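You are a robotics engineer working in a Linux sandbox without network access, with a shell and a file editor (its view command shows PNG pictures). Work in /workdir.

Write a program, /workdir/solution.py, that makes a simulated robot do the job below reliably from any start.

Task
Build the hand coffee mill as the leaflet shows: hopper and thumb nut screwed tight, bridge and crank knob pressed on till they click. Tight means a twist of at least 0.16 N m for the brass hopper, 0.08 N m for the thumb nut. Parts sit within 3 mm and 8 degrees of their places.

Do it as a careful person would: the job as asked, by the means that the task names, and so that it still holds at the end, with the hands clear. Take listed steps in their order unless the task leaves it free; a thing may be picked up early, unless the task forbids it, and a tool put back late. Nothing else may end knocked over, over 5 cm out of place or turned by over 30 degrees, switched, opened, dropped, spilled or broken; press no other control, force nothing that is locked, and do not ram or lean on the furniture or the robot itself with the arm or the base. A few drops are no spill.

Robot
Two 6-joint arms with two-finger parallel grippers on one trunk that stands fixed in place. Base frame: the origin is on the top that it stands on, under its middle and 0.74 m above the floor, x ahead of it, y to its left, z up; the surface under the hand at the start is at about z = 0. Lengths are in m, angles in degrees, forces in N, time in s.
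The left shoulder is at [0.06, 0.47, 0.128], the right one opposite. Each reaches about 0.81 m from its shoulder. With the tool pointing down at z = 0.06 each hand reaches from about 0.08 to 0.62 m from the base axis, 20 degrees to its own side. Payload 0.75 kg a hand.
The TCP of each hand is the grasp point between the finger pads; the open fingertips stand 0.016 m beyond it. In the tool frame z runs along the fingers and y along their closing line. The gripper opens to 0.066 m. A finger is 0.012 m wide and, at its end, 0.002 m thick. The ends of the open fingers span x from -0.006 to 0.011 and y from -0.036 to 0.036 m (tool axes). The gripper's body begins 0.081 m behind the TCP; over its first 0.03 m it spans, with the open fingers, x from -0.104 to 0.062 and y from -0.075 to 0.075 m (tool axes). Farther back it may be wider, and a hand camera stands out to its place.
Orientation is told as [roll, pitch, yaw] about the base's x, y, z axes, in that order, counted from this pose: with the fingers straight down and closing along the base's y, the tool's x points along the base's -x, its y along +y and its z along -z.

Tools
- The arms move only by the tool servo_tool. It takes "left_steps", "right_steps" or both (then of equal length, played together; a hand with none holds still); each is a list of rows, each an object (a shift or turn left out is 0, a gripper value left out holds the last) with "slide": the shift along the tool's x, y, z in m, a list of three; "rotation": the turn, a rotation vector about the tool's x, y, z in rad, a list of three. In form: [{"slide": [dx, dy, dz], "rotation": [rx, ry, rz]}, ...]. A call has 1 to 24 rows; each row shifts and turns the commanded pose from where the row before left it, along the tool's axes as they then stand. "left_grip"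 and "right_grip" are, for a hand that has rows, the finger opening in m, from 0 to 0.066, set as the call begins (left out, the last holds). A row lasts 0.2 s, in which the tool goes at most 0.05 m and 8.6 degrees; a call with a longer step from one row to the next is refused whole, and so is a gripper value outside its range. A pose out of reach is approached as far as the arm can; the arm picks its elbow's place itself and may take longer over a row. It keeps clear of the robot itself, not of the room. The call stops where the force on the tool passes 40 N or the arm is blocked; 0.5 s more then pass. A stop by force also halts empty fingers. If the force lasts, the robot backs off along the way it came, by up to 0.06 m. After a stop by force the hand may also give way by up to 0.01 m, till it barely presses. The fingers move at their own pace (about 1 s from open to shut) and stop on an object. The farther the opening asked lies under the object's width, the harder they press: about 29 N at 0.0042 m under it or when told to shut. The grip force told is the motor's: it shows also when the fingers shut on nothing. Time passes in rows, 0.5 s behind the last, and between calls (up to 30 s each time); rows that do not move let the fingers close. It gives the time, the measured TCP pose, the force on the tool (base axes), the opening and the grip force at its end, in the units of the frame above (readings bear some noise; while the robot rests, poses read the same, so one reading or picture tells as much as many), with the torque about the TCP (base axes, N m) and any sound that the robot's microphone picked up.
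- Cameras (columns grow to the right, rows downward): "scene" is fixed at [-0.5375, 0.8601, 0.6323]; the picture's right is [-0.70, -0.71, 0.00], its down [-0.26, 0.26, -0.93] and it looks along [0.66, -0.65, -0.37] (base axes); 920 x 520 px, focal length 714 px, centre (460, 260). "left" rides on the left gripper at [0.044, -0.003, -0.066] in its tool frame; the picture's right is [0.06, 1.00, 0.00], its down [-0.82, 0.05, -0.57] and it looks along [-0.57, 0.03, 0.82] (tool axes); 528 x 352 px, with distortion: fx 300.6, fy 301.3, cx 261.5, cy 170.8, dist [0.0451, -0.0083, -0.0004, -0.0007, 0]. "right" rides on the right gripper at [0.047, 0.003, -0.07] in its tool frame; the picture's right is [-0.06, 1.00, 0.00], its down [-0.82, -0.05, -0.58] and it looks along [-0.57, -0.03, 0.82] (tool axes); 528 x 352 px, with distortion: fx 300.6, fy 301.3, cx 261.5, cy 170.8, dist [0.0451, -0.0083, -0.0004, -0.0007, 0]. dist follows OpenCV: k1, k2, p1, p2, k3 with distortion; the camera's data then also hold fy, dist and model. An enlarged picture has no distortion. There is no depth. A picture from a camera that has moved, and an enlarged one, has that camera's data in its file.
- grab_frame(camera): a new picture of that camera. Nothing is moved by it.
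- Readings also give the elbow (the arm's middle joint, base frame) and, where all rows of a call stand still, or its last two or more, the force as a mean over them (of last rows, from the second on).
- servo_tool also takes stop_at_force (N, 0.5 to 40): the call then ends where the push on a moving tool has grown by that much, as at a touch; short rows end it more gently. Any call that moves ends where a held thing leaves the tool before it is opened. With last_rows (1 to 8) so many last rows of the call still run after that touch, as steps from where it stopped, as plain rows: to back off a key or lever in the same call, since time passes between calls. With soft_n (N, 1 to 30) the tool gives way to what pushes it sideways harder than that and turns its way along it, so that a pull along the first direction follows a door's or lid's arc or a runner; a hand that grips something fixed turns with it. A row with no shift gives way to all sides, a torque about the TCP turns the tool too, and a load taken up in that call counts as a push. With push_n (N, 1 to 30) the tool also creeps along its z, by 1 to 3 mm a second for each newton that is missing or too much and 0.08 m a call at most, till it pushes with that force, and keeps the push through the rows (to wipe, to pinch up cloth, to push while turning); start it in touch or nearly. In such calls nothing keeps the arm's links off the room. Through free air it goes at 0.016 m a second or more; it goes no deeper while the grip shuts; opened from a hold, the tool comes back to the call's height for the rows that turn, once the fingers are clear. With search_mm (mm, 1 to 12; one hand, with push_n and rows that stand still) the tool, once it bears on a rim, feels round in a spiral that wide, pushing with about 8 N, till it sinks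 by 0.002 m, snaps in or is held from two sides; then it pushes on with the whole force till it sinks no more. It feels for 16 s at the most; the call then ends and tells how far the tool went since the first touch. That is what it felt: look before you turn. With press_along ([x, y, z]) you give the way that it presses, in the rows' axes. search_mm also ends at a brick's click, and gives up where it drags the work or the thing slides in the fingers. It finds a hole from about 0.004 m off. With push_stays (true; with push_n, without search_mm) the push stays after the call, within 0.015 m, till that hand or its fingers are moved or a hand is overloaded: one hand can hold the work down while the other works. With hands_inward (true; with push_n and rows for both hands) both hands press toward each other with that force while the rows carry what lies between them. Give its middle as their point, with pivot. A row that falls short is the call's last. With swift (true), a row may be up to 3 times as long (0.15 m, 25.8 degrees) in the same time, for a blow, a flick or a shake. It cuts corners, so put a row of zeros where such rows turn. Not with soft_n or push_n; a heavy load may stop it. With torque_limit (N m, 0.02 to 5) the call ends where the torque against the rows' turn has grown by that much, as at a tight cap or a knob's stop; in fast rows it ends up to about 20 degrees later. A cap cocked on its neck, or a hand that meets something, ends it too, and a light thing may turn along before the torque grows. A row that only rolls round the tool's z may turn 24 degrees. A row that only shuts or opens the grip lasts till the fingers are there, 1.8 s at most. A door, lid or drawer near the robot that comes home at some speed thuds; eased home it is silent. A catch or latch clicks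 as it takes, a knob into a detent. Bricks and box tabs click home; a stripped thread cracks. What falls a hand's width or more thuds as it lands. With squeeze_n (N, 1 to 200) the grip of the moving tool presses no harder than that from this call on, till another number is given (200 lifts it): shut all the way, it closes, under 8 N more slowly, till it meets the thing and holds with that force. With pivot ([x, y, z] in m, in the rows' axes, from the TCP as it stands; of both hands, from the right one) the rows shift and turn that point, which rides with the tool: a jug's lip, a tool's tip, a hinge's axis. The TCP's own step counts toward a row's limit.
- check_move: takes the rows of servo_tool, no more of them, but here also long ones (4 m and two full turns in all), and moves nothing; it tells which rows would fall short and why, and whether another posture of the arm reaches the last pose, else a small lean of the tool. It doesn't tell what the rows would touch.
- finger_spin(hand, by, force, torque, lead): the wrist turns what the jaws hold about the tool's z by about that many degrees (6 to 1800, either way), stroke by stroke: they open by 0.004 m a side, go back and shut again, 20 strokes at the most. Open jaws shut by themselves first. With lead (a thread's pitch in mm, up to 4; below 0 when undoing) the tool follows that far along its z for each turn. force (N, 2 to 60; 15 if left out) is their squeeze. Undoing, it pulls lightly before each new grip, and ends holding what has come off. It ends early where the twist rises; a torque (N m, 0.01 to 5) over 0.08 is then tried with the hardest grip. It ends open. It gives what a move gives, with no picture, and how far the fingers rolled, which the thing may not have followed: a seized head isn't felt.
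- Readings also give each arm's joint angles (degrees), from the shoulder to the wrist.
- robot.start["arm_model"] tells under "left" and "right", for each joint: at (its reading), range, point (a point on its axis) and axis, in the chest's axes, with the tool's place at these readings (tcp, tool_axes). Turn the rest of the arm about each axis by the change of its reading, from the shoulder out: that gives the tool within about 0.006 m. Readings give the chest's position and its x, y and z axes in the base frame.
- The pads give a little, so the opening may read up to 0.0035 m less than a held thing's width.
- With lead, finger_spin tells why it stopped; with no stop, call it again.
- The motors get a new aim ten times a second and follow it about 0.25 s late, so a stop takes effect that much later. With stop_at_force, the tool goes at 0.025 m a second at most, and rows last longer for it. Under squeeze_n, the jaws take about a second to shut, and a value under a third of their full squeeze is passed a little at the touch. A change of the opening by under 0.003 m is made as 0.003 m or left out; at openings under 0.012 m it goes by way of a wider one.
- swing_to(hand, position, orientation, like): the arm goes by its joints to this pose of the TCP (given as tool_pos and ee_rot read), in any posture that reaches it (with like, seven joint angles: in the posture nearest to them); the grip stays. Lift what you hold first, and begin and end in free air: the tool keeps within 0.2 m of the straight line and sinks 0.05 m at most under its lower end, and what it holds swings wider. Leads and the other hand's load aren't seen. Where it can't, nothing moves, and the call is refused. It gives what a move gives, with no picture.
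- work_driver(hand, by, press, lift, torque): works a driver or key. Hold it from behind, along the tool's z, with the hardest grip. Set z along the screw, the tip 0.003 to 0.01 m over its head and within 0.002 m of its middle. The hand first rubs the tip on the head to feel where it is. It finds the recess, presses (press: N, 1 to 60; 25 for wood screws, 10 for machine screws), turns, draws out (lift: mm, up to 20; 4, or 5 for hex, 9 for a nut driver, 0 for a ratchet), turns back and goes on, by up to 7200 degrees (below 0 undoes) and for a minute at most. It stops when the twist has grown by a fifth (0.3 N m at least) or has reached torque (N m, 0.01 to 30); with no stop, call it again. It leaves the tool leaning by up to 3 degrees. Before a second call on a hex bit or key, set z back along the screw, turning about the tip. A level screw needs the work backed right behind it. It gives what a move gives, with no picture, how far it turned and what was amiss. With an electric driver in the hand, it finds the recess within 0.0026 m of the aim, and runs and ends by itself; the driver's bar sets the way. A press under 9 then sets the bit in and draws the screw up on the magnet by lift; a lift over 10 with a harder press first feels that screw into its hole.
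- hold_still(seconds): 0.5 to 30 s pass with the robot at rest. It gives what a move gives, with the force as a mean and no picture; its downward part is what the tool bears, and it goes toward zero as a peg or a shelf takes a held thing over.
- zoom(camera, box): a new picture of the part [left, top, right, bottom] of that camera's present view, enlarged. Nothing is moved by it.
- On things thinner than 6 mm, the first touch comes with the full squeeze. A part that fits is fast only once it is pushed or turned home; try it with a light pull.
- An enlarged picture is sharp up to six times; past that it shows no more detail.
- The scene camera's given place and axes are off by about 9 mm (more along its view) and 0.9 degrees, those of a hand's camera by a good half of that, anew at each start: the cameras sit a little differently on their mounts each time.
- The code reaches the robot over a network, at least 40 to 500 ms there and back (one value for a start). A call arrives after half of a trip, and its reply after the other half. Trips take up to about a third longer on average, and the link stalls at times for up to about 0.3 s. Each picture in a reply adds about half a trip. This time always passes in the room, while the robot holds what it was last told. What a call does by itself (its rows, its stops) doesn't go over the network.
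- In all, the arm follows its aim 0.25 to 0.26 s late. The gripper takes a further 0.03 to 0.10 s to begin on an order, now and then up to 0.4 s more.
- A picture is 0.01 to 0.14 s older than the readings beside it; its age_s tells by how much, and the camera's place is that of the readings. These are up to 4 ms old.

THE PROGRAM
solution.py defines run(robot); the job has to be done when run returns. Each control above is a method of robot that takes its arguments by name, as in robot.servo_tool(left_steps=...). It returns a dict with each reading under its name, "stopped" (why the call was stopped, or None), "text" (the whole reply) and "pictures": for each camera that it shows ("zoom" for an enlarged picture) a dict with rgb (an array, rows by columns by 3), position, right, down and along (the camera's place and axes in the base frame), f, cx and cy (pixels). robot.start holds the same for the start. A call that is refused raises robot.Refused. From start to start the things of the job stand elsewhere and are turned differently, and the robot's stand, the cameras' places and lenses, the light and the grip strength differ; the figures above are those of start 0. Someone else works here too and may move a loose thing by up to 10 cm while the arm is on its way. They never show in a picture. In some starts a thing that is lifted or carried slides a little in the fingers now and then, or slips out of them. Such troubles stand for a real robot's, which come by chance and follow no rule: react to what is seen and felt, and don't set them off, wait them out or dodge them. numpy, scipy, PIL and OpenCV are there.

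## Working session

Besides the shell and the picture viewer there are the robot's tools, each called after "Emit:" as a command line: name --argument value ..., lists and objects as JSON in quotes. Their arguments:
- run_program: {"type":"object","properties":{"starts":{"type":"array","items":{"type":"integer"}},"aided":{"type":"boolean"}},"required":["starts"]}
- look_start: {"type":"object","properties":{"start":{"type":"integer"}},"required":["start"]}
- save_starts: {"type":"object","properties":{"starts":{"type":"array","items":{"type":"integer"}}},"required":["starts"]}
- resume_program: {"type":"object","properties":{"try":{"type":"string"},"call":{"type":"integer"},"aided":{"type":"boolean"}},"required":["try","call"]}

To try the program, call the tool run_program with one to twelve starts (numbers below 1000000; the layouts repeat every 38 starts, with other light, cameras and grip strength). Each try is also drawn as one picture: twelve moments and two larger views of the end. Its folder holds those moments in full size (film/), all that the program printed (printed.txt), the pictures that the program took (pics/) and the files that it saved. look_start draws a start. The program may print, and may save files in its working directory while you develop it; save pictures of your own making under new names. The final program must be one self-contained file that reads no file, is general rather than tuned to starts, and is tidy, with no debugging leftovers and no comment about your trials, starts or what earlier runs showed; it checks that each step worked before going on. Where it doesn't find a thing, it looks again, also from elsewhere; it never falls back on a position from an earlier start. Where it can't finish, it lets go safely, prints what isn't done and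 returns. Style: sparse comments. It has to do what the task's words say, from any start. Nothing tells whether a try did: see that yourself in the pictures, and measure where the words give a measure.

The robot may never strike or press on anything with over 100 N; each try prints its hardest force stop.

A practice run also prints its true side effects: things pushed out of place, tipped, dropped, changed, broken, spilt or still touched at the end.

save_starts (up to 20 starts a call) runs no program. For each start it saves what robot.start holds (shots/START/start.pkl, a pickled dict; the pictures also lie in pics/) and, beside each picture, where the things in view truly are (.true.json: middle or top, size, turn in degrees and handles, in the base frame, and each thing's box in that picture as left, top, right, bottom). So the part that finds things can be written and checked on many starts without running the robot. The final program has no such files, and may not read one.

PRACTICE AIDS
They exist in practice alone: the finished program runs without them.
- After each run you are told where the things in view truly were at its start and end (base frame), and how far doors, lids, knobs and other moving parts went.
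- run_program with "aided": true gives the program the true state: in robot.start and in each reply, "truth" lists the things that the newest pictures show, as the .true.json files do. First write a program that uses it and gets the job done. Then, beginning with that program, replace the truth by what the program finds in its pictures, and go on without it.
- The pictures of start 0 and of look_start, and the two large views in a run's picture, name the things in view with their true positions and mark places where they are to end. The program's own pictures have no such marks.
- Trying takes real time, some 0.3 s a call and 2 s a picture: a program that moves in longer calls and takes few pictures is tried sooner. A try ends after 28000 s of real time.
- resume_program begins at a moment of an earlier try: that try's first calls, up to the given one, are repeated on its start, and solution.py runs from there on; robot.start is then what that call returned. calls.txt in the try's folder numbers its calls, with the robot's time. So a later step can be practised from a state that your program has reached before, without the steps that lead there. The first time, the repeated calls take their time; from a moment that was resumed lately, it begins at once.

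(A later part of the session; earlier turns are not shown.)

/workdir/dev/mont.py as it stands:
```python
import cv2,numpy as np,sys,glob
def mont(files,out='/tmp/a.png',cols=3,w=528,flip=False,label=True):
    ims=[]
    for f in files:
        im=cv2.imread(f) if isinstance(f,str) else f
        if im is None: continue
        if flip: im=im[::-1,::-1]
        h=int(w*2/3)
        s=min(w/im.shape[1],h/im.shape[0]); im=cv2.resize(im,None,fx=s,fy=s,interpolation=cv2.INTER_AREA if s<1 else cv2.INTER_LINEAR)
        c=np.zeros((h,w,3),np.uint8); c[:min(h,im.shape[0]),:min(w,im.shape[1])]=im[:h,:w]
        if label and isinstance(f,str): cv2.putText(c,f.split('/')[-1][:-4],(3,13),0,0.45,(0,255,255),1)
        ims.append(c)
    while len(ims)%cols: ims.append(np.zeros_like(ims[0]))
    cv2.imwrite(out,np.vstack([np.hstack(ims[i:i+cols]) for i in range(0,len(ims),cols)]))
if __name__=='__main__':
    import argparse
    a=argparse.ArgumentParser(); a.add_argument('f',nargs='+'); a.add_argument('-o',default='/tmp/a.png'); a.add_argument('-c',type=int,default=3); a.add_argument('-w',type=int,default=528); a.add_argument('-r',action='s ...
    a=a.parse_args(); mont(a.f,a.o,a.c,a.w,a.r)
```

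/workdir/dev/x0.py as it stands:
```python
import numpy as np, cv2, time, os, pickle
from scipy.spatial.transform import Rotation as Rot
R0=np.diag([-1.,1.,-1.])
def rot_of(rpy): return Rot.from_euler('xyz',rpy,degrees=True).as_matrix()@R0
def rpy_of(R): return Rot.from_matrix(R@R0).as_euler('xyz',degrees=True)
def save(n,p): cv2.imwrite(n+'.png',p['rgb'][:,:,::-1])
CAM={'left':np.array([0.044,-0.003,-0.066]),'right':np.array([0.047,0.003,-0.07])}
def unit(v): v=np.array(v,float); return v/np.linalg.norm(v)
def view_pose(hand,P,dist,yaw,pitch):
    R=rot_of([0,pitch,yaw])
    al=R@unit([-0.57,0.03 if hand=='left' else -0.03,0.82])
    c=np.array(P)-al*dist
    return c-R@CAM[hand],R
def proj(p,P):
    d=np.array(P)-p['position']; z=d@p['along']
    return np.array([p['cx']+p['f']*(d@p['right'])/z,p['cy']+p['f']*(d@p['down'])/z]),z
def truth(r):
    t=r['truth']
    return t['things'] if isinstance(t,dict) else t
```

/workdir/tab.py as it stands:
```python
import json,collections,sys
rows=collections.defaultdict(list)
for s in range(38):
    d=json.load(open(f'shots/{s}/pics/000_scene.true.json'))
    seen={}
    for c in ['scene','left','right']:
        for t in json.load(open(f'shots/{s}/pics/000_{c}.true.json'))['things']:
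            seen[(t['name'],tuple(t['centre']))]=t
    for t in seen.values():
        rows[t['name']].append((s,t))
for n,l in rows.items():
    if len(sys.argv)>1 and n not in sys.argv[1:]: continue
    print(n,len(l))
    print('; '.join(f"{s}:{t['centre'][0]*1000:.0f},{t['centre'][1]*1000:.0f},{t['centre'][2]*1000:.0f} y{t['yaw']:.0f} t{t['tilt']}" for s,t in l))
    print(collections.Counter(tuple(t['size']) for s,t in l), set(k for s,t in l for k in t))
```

View /tmp/a.png

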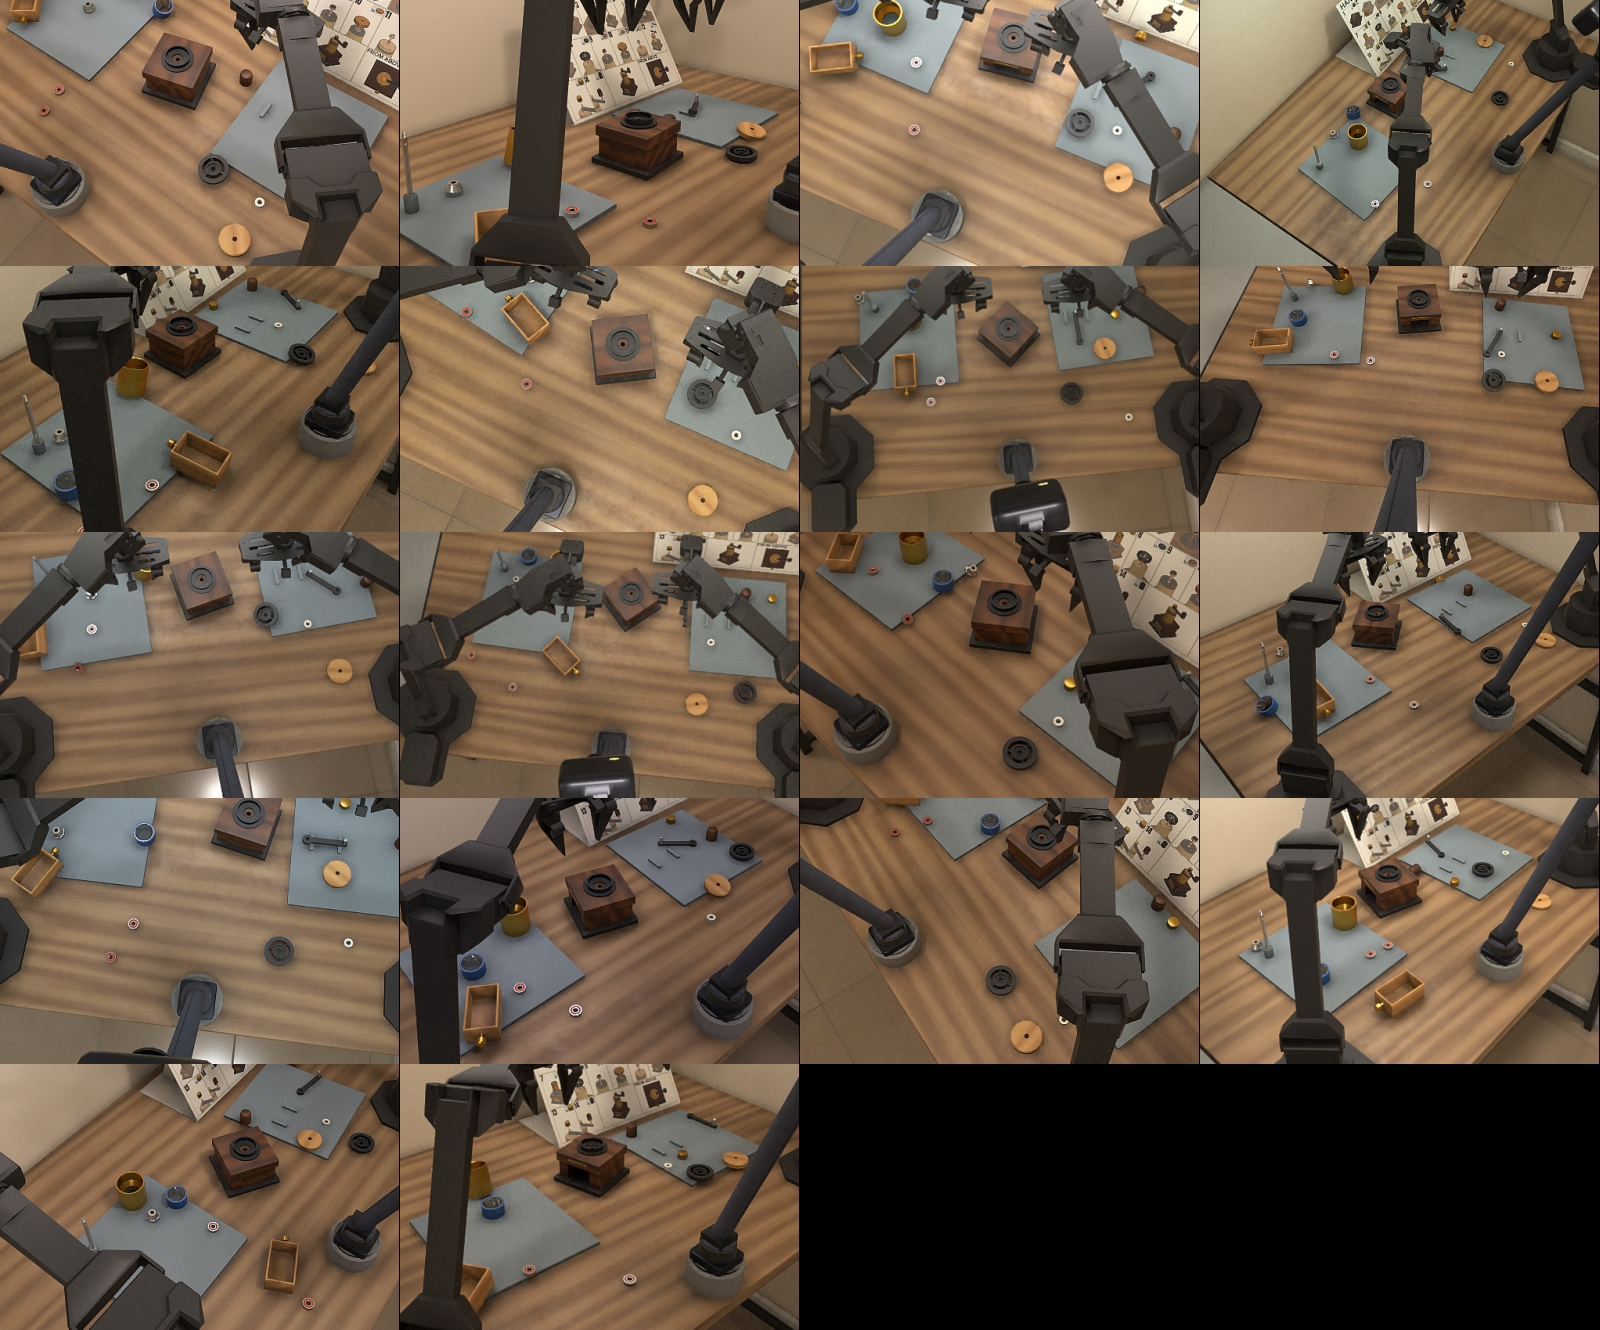

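```bash
cd /workdir; df -h . /tmp
cat >> dev/x0.py <<'E'
class Log:
    def __init__(s,robot):
        s.r=robot; s.start=robot.start; s.Refused=robot.Refused; s.f=open('log.pkl','wb'); s.n=0
        s.put('start',{},robot.start)
    def put(s,name,kw,r):
        d={k:v for k,v in r.items() if k not in('pictures','scene','left','right')}
        d['pictures']={}
        for c,p in r.get('pictures',{}).items():
            q={k:v for k,v in p.items() if k!='rgb'}
            q['jpg']=cv2.imencode('.jpg',p['rgb'][:,:,::-1],[1,96,cv2.IMWRITE_JPEG_SAMPLING_FACTOR,cv2.IMWRITE_JPEG_SAMPLING_FACTOR_444])[1].tobytes()
            d['pictures'][c]=q
        pickle.dump((s.n,name,kw,d),s.f); s.f.flush()
    def note(s,**kw): s.put('note',kw,{})
    def __getattr__(s,name):
        fn=getattr(s.r,name)
        def call(**kw):
            s.n+=1
            r=fn(**kw); s.put(name,kw,r); return r
        return call
def load(run):
    import glob
    f=open(glob.glob(f'/workdir/runs/{run:03d}_*/log.pkl')[0] if isinstance(run,int) else run,'rb'); out=[]
    while True:
        try: out.append(pickle.load(f))
        except EOFError: return out
def rgb(p): return cv2.imdecode(np.frombuffer(p['jpg'],np.uint8),1)[:,:,::-1]
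E
cat > solution.py <<'E'
import sys; sys.path.insert(0,'/workdir/dev')
from x0 import *
def run(robot):
    robot=Log(robot)
    st=robot.start
    T=truth(st)
    c=np.array([t for t in T if t['name']=='mill case'][0]['centre'])
    robot.swing_to(hand='right',position=[0.3,-0.35,0.28],orientation=[0,0,0])
    pos,R=view_pose('left',c+[0,0,0.04],0.17,-60,-10)
    r=robot.swing_to(hand='left',position=list(pos),orientation=list(rpy_of(R)))
    robot.note(cmd=(pos,R))
    r=robot.zoom(camera='left',box=[120,76,400,263]); print({k:v for k,v in r.items() if k!='pictures' and k!='truth'})
    for i in range(3):
        robot.hold_still(seconds=2.0)
        robot.zoom(camera='left',box=[120,76,400,263])
    for ax in range(3):
        for sg in [1]*6+[-1]*12+[1]*6:
            d=np.zeros(3); d[ax]=sg*0.002
            robot.servo_tool(left_steps=[{'slide':d.tolist()}])
            robot.zoom(camera='left',box=[120,76,400,263])
    for ax in range(3):
        for sg in [1]*4+[-1]*8+[1]*4:
            d=np.zeros(3); d[ax]=sg*np.radians(0.7)
            robot.servo_tool(left_steps=[{'rotation':d.tolist()}])
            robot.zoom(camera='left',box=[120,76,400,263])
    for g in [0.05,0.035,0.02,0.01,0.0,0.066]:
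        robot.servo_tool(left_steps=[{}],left_grip=g); robot.zoom(camera='left',box=[0,0,528,352])
    rng=np.random.default_rng(0)
    for hand,y0 in (('left',-60),('right',60)):
        for i in range(28):
            yaw=y0+rng.uniform(-70,70); pitch=rng.uniform(-35,10); dist=rng.uniform(0.19,0.27)
            pos,R=view_pose(hand,c+[0,0,0.01],dist,yaw,pitch)
            try: r=robot.swing_to(hand=hand,position=list(pos+[0,0,0.05]),orientation=list(rpy_of(R)))
            except robot.Refused as e: print(e); continue
            robot.note(cmd=(pos+[0,0,0.05],R))
            robot.servo_tool(**{hand+'_steps':[{'slide':list(R.T@[0,0,-0.025])}]*2})
            robot.zoom(camera=hand,box=[90,57,432,285])
            robot.servo_tool(**{hand+'_steps':[{'slide':list(R.T@[0,0,0.025])}]*2})
        robot.swing_to(hand=hand,position=[0.3,0.3*(1 if hand=='left' else -1),0.28],orientation=[0,0,0])
E
```

```text
Filesystem      Size  Used Avail Use% Mounted on
/dev/vda        252G  1.6G   80G   2% /
/dev/vda        252G  1.6G   80G   2% /
```

Emit:
run_program --starts '[13]' --aided true

```text
start 13: the program ran to its end; ended at 333 s after 487 calls; force stops 0; side effects: none; picture: runs/007_start13/film.png
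truly, at the start (base frame, m): mill case middle [0.302, -0.018, 0.045], turned -5.0 degrees; grounds drawer middle [0.282, 0.328, 0.029], turned -134.0 degrees; ball bearing middle [0.052, 0.13, 0.004], turned 167.0 degrees; ball bearing middle [0.109, 0.127, 0.004], turned -165.0 degrees; spindle middle [0.447, 0.377, 0.074], turned -75.0 degrees; cone burr middle [0.387, 0.159, 0.019], turned 13.0 degrees; ring burr middle [0.463, 0.173, 0.022], turned -24.0 degrees; hopper lid middle [0.124, -0.149, 0.006], turned 94.0 degrees; spacer middle [0.069, -0.219, 0.004], turned 73.0 degrees; crank middle [0.328, -0.429, 0.021], turned 88.0 degrees; brass hopper middle [0.504, 0.326, 0.04], turned -7.0 degrees; bearing bridge middle [0.3, -0.182, 0.016], turned -73.0 degrees; thumb nut middle [0.379, -0.314, 0.017], turned 122.0 degrees; crank knob middle [0.499, -0.186, 0.025], turned -61.0 degrees; crank board middle [0.36, -0.29, 0.008], turned -90.0 degrees; burr board middle [0.387, 0.272, 0.017], turned -75.0 degrees
truly, at the end (base frame, m): mill case middle [0.302, -0.018, 0.045], turned -5.0 degrees; grounds drawer middle [0.282, 0.328, 0.029], turned -134.0 degrees; ball bearing middle [0.052, 0.13, 0.004], turned 167.0 degrees; ball bearing middle [0.109, 0.127, 0.004], turned -165.0 degrees; spindle middle [0.447, 0.377, 0.074], turned -75.0 degrees; cone burr middle [0.387, 0.159, 0.019], turned 13.0 degrees; ring burr middle [0.463, 0.173, 0.022], turned -24.0 degrees; hopper lid middle [0.124, -0.149, 0.006], turned 94.0 degrees; spacer middle [0.069, -0.219, 0.004], turned 73.0 degrees; crank middle [0.328, -0.429, 0.021], turned 88.0 degrees; brass hopper middle [0.504, 0.326, 0.04], turned -7.0 degrees; bearing bridge middle [0.3, -0.182, 0.016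], turned -73.0 degrees; thumb nut middle [0.379, -0.314, 0.017], turned 122.0 degrees; crank knob middle [0.499, -0.186, 0.025], turned -61.0 degrees; crank board middle [0.36, -0.29, 0.008], turned -90.0 degrees; burr board middle [0.387, 0.272, 0.017], turned -75.0 degrees
{'stopped': None, 'text': '1.90 times; it has an f, cx and cy of its own', '1.90 times; it has an f, cx and cy of its own': ''}
```

```bash
cd /workdir; cat >> dev/x0.py <<'E'
class Kin:
    def __init__(s,start,hand):
        m=start['arm_model'][hand]; k=[0,1,3,4,5,6]
        s.q0=np.radians(np.array(m['at'])[k]); s.pt=np.array(m['point'])[k]+[0,0,0.128]; s.ax=np.array([unit(m['axis'][i]) for i in k])
        s.p=np.array(m['tcp'])+[0,0,0.128]; R=np.array(m['tool_axes']).T; u,_,v=np.linalg.svd(R); s.R=u@v
    def fk(s,q,jac=False):
        R=np.eye(3); t=np.zeros(3); A=[];P=[]
        for a,p,d in zip(s.ax,s.pt,q-s.q0):
            A.append(R@a); P.append(R@p+t)
            Rj=Rot.from_rotvec(a*d).as_matrix(); t=t+R@(p-Rj@p); R=R@Rj
        p=R@s.p+t
        if jac:
            A=np.array(A); return p,R@s.R,np.vstack([np.cross(A,p-np.array(P)).T,A.T])
        return p,R@s.R
    def ik(s,p,R,q):
        q=q.copy()
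        for i in range(20):
            p1,R1,J=s.fk(q,True); e=np.r_[p-p1,Rot.from_matrix(R@R1.T).as_rotvec()]
            q+=np.linalg.solve(J.T@J+1e-9*np.eye(6),J.T@e)
            if abs(e).max()<1e-8: break
        return q
def qof(r,h): return np.radians(np.array(r[h+'_joint angles'])[[0,1,3,4,5,6]])
E
cat > dev/a1.py <<'E'
from x0 import *
import matplotlib
E
cd dev; cat > a1.py <<'E'
from x0 import *
np.set_printoptions(precision=2,suppress=True,linewidth=200)
L=load(7); K=Kin(L[0][3],'left')
cmd=None; k=0
for n,name,kw,r in L:
    if name=='note': cmd=list(kw['cmd']); continue
    if name=='servo_tool' and 'left_steps' in kw:
        for row in kw['left_steps']:
            cmd[0]=cmd[0]+cmd[1]@np.array(row.get('slide',[0,0,0])); cmd[1]=cmd[1]@Rot.from_rotvec(row.get('rotation',[0,0,0])).as_matrix()
    if name in('servo_tool','hold_still') and cmd is not None:
        q=qof(r,'left'); qm=K.ik(np.array(r['left_tool_pos']),rot_of(r['left_ee_rot']),q); qc=K.ik(cmd[0],cmd[1],q)
        k+=1
        if k<80 and (k<30 or k%2) or 80<=k<124 and k%3==0: print(n,name[:4],(cmd[1].T@(np.array(r['left_tool_pos'])-cmd[0]))*1000,'qc',np.degrees(qc),'qm-qc',np.degrees(qm-qc),r['left_ft_force'])
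        if k==1: print(np.degrees(q-qm))
E
python3 a1.py
```

```text
4 hold [ 3.22  1.11 15.28] qc [64.71 18.08 81.49 -0.87 70.52  4.87] qm-qc [-0.13  1.89 -0.08  0.02  0.39  0.48] [6.1, -11.3, 0.6]
[ 0.02  0.03 -0.01  0.05 -0.01 -0.05]
6 hold [ 3.46  1.03 15.04] qc [64.71 18.08 81.49 -0.87 70.52  4.87] qm-qc [-0.12  1.83 -0.03  0.02  0.4   0.49] [3.7, -9.5, 0.5]
8 hold [ 3.73  1.1  14.78] qc [64.71 18.08 81.49 -0.87 70.52  4.87] qm-qc [-0.13  1.76  0.04  0.03  0.4   0.38] [4.2, -7.6, 1.0]
10 serv [ 2.61  0.96 15.34] qc [64.73 17.7  82.12 -0.87 70.27  4.9 ] qm-qc [-0.13  2.02 -0.26  0.03  0.45  0.38] [5.3, -12.3, 0.9]
12 serv [ 2.93  1.15 15.13] qc [64.75 17.33 82.74 -0.88 70.01  4.93] qm-qc [-0.15  1.94 -0.17  0.04  0.43  0.36] [5.8, -12.5, 1.5]
14 serv [ 2.65  1.25 14.63] qc [64.77 16.96 83.36 -0.88 69.76  4.95] qm-qc [-0.16  1.89 -0.18  0.03  0.39  0.35] [6.4, -12.2, 0.1]
16 serv [ 2.52  1.33 14.2 ] qc [64.79 16.6  83.97 -0.89 69.52  4.98] qm-qc [-0.17  1.89 -0.24  0.03  0.46  0.33] [5.2, -11.8, 0.7]
18 serv [ 2.54  1.35 15.06] qc [64.81 16.23 84.58 -0.89 69.28  5.01] qm-qc [-0.18  2.02 -0.27  0.05  0.46  0.32] [5.1, -11.6, 0.4]
20 serv [ 2.35  1.37 14.74] qc [64.84 15.87 85.18 -0.9  69.04  5.03] qm-qc [-0.19  2.03 -0.34  0.05  0.52  0.32] [5.9, -10.9, 0.5]
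22 serv [ 4.38  1.28 14.63] qc [64.81 16.23 84.58 -0.89 69.28  5.01] qm-qc [-0.16  1.65  0.26  0.06  0.29  0.24] [2.1, -3.7, -1.9]
24 serv [ 6.7   1.44 13.66] qc [64.79 16.6  83.97 -0.89 69.52  4.98] qm-qc [-0.16  1.22  0.79  0.06  0.3   0.24] [-2.3, 4.9, -4.5]
26 serv [ 6.16  1.24 10.56] qc [64.77 16.96 83.36 -0.88 69.76  4.95] qm-qc [-0.12  0.89  0.68  0.03  0.43  0.29] [-3.7, 7.9, -2.2]
28 serv [5.58 1.24 8.57] qc [64.75 17.33 82.74 -0.88 70.01  4.93] qm-qc [-0.15  0.59  0.78  0.1   0.23  0.23] [-4.3, 11.0, -2.1]
30 serv [5.59 1.03 8.52] qc [64.73 17.7  82.12 -0.87 70.27  4.9 ] qm-qc [-0.08  0.59  0.76 -0.02  0.26  0.34] [-3.9, 10.4, -3.6]
32 serv [6.53 0.79 8.4 ] qc [64.71 18.08 81.49 -0.87 70.52  4.87] qm-qc [-0.04  0.47  0.94 -0.01  0.3   0.38] [-4.8, 11.2, -2.6]
34 serv [6.15 0.69 8.52] qc [64.69 18.45 80.85 -0.86 70.78  4.85] qm-qc [-0.03  0.54  0.83 -0.01  0.34  0.39] [-4.6, 11.4, -2.6]
36 serv [6.29 0.54 8.74] qc [64.67 18.83 80.22 -0.86 71.04  4.82] qm-qc [-0.01  0.46  1.   -0.03  0.14  0.42] [-5.2, 10.3, -2.9]
38 serv [6.17 0.23 9.01] qc [64.65 19.21 79.57 -0.85 71.3   4.8 ] qm-qc [ 0.03  0.57  0.87 -0.02  0.26  0.45] [-4.4, 11.2, -2.9]
40 serv [6.32 0.12 8.83] qc [64.63 19.59 78.92 -0.85 71.57  4.77] qm-qc [ 0.05  0.46  1.02 -0.04  0.13  0.47] [-5.3, 10.7, -3.1]
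42 serv [ 5.95 -0.2   8.95] qc [64.61 19.97 78.27 -0.84 71.84  4.75] qm-qc [ 0.08  0.53  0.91 -0.04  0.17  0.51] [-6.5, 11.0, -2.9]
44 serv [ 6.5  -0.11  9.  ] qc [64.59 20.36 77.61 -0.84 72.11  4.72] qm-qc [ 0.08  0.43  1.1  -0.04  0.08  0.5 ] [-5.2, 10.6, -2.7]
46 serv [ 4.26 -0.12  8.94] qc [64.61 19.97 78.27 -0.84 71.84  4.75] qm-qc [ 0.05  0.85  0.36 -0.02  0.4   0.37] [-0.8, 0.2, 0.3]
48 serv [ 2.1  -0.18  9.78] qc [64.63 19.59 78.92 -0.85 71.57  4.77] qm-qc [ 0.03  1.33 -0.28 -0.    0.56  0.24] [3.4, -7.1, 2.2]
50 serv [ 3.11 -0.09 13.21] qc [64.65 19.21 79.57 -0.85 71.3   4.8 ] qm-qc [ 0.    1.64 -0.1   0.04  0.47  0.21] [5.1, -11.6, 2.0]
52 serv [ 3.21  0.02 14.87] qc [64.67 18.83 80.22 -0.86 71.04  4.82] qm-qc [-0.02  1.87 -0.15  0.06  0.48  0.18] [6.4, -11.7, 0.5]
54 serv [ 3.4   0.19 15.2 ] qc [64.69 18.45 80.85 -0.86 70.78  4.85] qm-qc [-0.04  1.86 -0.05  0.06  0.4   0.16] [5.8, -12.6, 1.1]
56 serv [ 3.57  0.36 15.42] qc [64.71 18.08 81.49 -0.87 70.52  4.87] qm-qc [-0.06  1.85  0.03  0.07  0.33  0.14] [4.7, -12.6, 1.6]
58 serv [ 3.55 -1.64 15.32] qc [64.45 18.04 81.53 -0.82 70.5   4.61] qm-qc [ 0.24  1.88 -0.04 -0.09  0.38  0.49] [3.6, -9.6, -0.6]
60 serv [ 3.31 -1.59 15.47] qc [64.2  18.01 81.58 -0.77 70.48  4.34] qm-qc [ 0.23  1.93 -0.1  -0.09  0.38  0.38] [3.3, -7.2, -0.6]
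64 serv [ 3.24 -1.78 15.07] qc [63.68 17.96 81.66 -0.68 70.45  3.8 ] qm-qc [ 0.26  1.91 -0.15 -0.1   0.45  0.3 ] [5.3, -11.9, 0.3]
68 serv [ 3.52 -2.32 15.53] qc [63.17 17.91 81.73 -0.58 70.42  3.26] qm-qc [ 0.33  1.9  -0.03 -0.13  0.34  0.39] [3.0, -7.0, -0.8]
72 serv [ 3.69  1.91 15.3 ] qc [63.68 17.96 81.66 -0.68 70.45  3.8 ] qm-qc [-0.21  1.8   0.08 -0.03  0.32 -0.18] [3.9, -7.0, 0.4]
76 serv [ 3.84  2.57 14.97] qc [64.2  18.01 81.58 -0.77 70.48  4.34] qm-qc [-0.34  1.73  0.13  0.11  0.34 -0.35] [4.8, -6.8, 0.4]
80 serv [ 4.3   2.92 14.79] qc [64.71 18.08 81.49 -0.87 70.52  4.87] qm-qc [-0.39  1.62  0.27  0.14  0.3  -0.41] [2.0, -4.1, -1.6]
84 serv [ 4.94  1.54 14.47] qc [65.22 18.14 81.39 -0.96 70.56  5.41] qm-qc [-0.17  1.57  0.3   0.03  0.43 -0.16] [0.9, -3.3, -1.6]
88 serv [ 5.17  2.38 13.92] qc [65.73 18.22 81.27 -1.05 70.61  5.94] qm-qc [-0.28  1.47  0.36  0.07  0.47 -0.27] [0.4, -1.1, -1.5]
92 serv [ 5.49  2.82 13.25] qc [66.24 18.3  81.15 -1.14 70.66  6.48] qm-qc [-0.33  1.35  0.43  0.1   0.53 -0.34] [-2.2, 5.9, -4.0]
96 serv [ 5.14 -1.24 13.01] qc [65.73 18.22 81.27 -1.05 70.61  5.94] qm-qc [0.18 1.42 0.28 0.01 0.52 0.1 ] [0.5, -2.1, -0.3]
100 serv [ 4.63 -2.18 13.  ] qc [65.22 18.14 81.39 -0.96 70.56  5.41] qm-qc [ 0.35  1.47  0.19 -0.16  0.47  0.42] [0.7, -4.1, 0.0]
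104 serv [ 4.17 -2.04 12.88] qc [64.71 18.08 81.49 -0.87 70.52  4.87] qm-qc [ 0.33  1.54  0.05 -0.18  0.54  0.41] [1.1, -3.6, 0.2]
108 serv [ 2.4  -1.92  9.19] qc [64.7  18.35 81.84 -0.87 69.89  4.88] qm-qc [ 0.29  1.22 -0.17 -0.12  0.47  0.34] [2.0, -7.0, 2.0]
112 serv [ 2.07 -1.16  7.18] qc [64.69 18.62 82.19 -0.87 69.27  4.88] qm-qc [ 0.2   1.   -0.22 -0.13  0.54  0.25] [1.1, -4.4, 2.7]
116 serv [ 1.71 -1.2   4.97] qc [64.69 18.91 82.52 -0.87 68.65  4.88] qm-qc [ 0.17  0.72 -0.19 -0.05  0.49  0.19] [0.4, -2.7, 2.7]
120 serv [ 3.42 -0.97  9.48] qc [64.69 18.62 82.19 -0.87 69.27  4.88] qm-qc [ 0.18  0.92  0.39 -0.13  0.01  0.24] [-0.3, -2.4, 0.2]
124 serv [ 5.04 -0.82 13.19] qc [64.7  18.35 81.84 -0.87 69.89  4.88] qm-qc [ 0.15  1.26  0.57 -0.07  0.08  0.2 ] [-0.3, 0.6, -1.8]
128 serv [ 7.38 -0.5  16.88] qc [64.71 18.08 81.49 -0.87 70.52  4.87] qm-qc [ 0.15  1.54  0.88 -0.13  0.2   0.32] [-2.3, 2.2, -4.5]
132 serv [ 8.1  -0.12 18.93] qc [64.72 17.81 81.12 -0.86 71.15  4.87] qm-qc [ 0.1   1.71  1.   -0.09  0.2   0.26] [-1.1, -0.6, -6.0]
136 serv [ 7.51 -0.21 19.27] qc [64.72 17.56 80.74 -0.86 71.78  4.87] qm-qc [ 0.1   1.81  0.9  -0.09  0.21  0.26] [0.4, -0.3, -6.4]
140 serv [ 7.04 -0.02 19.9 ] qc [64.73 17.31 80.35 -0.86 72.42  4.87] qm-qc [ 0.07  1.97  0.75 -0.08  0.29  0.22] [0.3, -0.5, -6.3]
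144 serv [ 5.33 -0.39 15.6 ] qc [64.72 17.56 80.74 -0.86 71.78  4.87] qm-qc [ 0.12  1.7   0.32 -0.13  0.49  0.29] [1.5, -4.1, -1.2]
148 serv [ 3.24 -0.7  12.07] qc [64.72 17.81 81.12 -0.86 71.15  4.87] qm-qc [ 0.13  1.41  0.09 -0.09  0.32  0.28] [3.8, -9.4, 1.1]
152 serv [ 2.37 -0.8   8.73] qc [64.71 18.08 81.49 -0.87 70.52  4.87] qm-qc [ 0.16  1.09 -0.06 -0.13  0.39  0.31] [2.6, -4.4, 2.5]
156 serv [ 3.03 -0.97 11.08] qc [64.08 18.01 81.6   0.73 70.37  3.72] qm-qc [ 0.2   1.2   0.23 -0.12  0.08  0.16] [0.2, -2.1, -0.2]
160 serv [ 4.04 -0.96 11.85] qc [63.46 17.96 81.71  2.33 70.25  2.56] qm-qc [ 0.35  1.2   0.38 -0.39  0.12  0.6 ] [1.3, -5.0, 0.5]
164 serv [ 3.09  2.23 11.9 ] qc [64.08 18.01 81.6   0.73 70.37  3.72] qm-qc [-0.34  1.2   0.41  0.3  -0.11 -0.62] [4.8, -8.6, 1.8]
170 serv [ 4.7   2.02 11.9 ] qc [65.02 18.12 81.43 -1.66 70.61  5.45] qm-qc [-0.31  1.02  0.7   0.2  -0.04 -0.35] [2.5, -2.6, 0.2]
176 serv [ 5.24  0.71 11.32] qc [65.96 18.27 81.24 -4.04 70.92  7.15] qm-qc [-0.19  0.89  0.8   0.2  -0.01 -0.13] [-1.3, 3.6, -1.2]
182 serv [ 5.16 -2.51 11.35] qc [65.02 18.12 81.43 -1.66 70.61  5.45] qm-qc [ 0.44  1.    0.66 -0.3   0.08  0.35] [-1.1, 1.8, -2.2]
188 serv [ 5.53 -1.68  9.18] qc [64.66 19.   79.94 -0.73 72.54  4.77] qm-qc [ 0.23  0.29  1.38  0.03 -0.56  0.43] [-5.5, 10.9, -2.8]
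194 serv [ 2.21 -1.37  8.48] qc [64.63 19.47 79.16 -0.66 73.55  4.73] qm-qc [ 0.24  0.92  0.17 -0.16  0.13  0.49] [1.2, -2.5, 1.6]
200 serv [ 2.73 -1.03 15.37] qc [64.71 18.08 81.49 -0.87 70.52  4.87] qm-qc [ 0.15  1.96 -0.17 -0.06  0.33  0.29] [5.4, -13.0, 1.4]
206 serv [ 4.01  0.23 14.9 ] qc [64.79 16.73 83.77 -1.08 67.49  5.04] qm-qc [ 0.04  1.78  0.05 -0.14  0.28  0.12] [5.0, -11.8, 1.3]
212 serv [ 7.46  0.02 12.48] qc [64.76 17.17 83.02 -1.01 68.5   4.98] qm-qc [ 0.07  0.81  1.22 -0.06 -0.12  0.12] [-3.2, 6.5, -3.1]
218 serv [ 6.04 -0.17  8.69] qc [64.71 18.08 81.49 -0.87 70.52  4.17] qm-qc [ 0.17  0.41  1.1  -0.3  -0.08  0.79] [-3.7, 6.6, -1.8]
224 serv [ 5.02 -1.11  8.56] qc [64.71 18.08 81.49 -0.87 70.52  2.08] qm-qc [ 0.14  0.57  0.8  -0.    0.03  0.29] [-3.4, 5.9, -0.7]
230 serv [ 5.32 -1.14  8.71] qc [64.71 18.08 81.49 -0.87 70.52  4.17] qm-qc [ 0.12  0.6   0.78  0.12  0.12 -0.59] [-3.1, 5.0, -1.2]
236 serv [ 4.27 -0.18  8.6 ] qc [64.71 18.08 81.49 -0.86 70.52  6.27] qm-qc [ 0.12  0.6   0.75 -0.15 -0.13 -0.42] [-0.6, 1.6, 0.1]
242 serv [ 5.75 -0.25  8.34] qc [64.71 18.08 81.49 -0.86 70.52  6.97] qm-qc [ 0.11  0.63  0.66 -0.02  0.42  0.4 ] [-4.3, 8.5, -2.2]
248 serv [ 4.23 -0.65  8.5 ] qc [64.71 18.08 81.49 -0.87 70.52  4.87] qm-qc [ 0.12  0.73  0.52 -0.03  0.17  0.34] [-1.4, 2.2, 0.1]
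```

```bash
cd /workdir/dev; cat > a2.py <<'E'
from x0 import *
from mont import mont
L=load(7)
Z=[(n,r) for n,name,kw,r in L if name=='zoom']
print(len(Z),[n for n,r in Z[-62:]])
mont([rgb(Z[i][1]['pictures']['zoom'])[::-1,::-1,::-1] for i in [0,-62,-60,-57,-50,-45,-28,-27,-26,-25,-24,-23]],cols=3)
E
python3 a2.py
```

```text
186 [251, 253, 255, 257, 259, 261, 264, 268, 272, 276, 280, 284, 288, 292, 296, 300, 304, 308, 312, 316, 320, 324, 328, 332, 336, 340, 344, 348, 352, 356, 360, 364, 368, 372, 377, 381, 385, 389, 393, 397, 401, 405, 409, 413, 417, 421, 425, 429, 433, 437, 441, 445, 449, 453, 457, 461, 465, 469, 473, 477, 481, 485]
```

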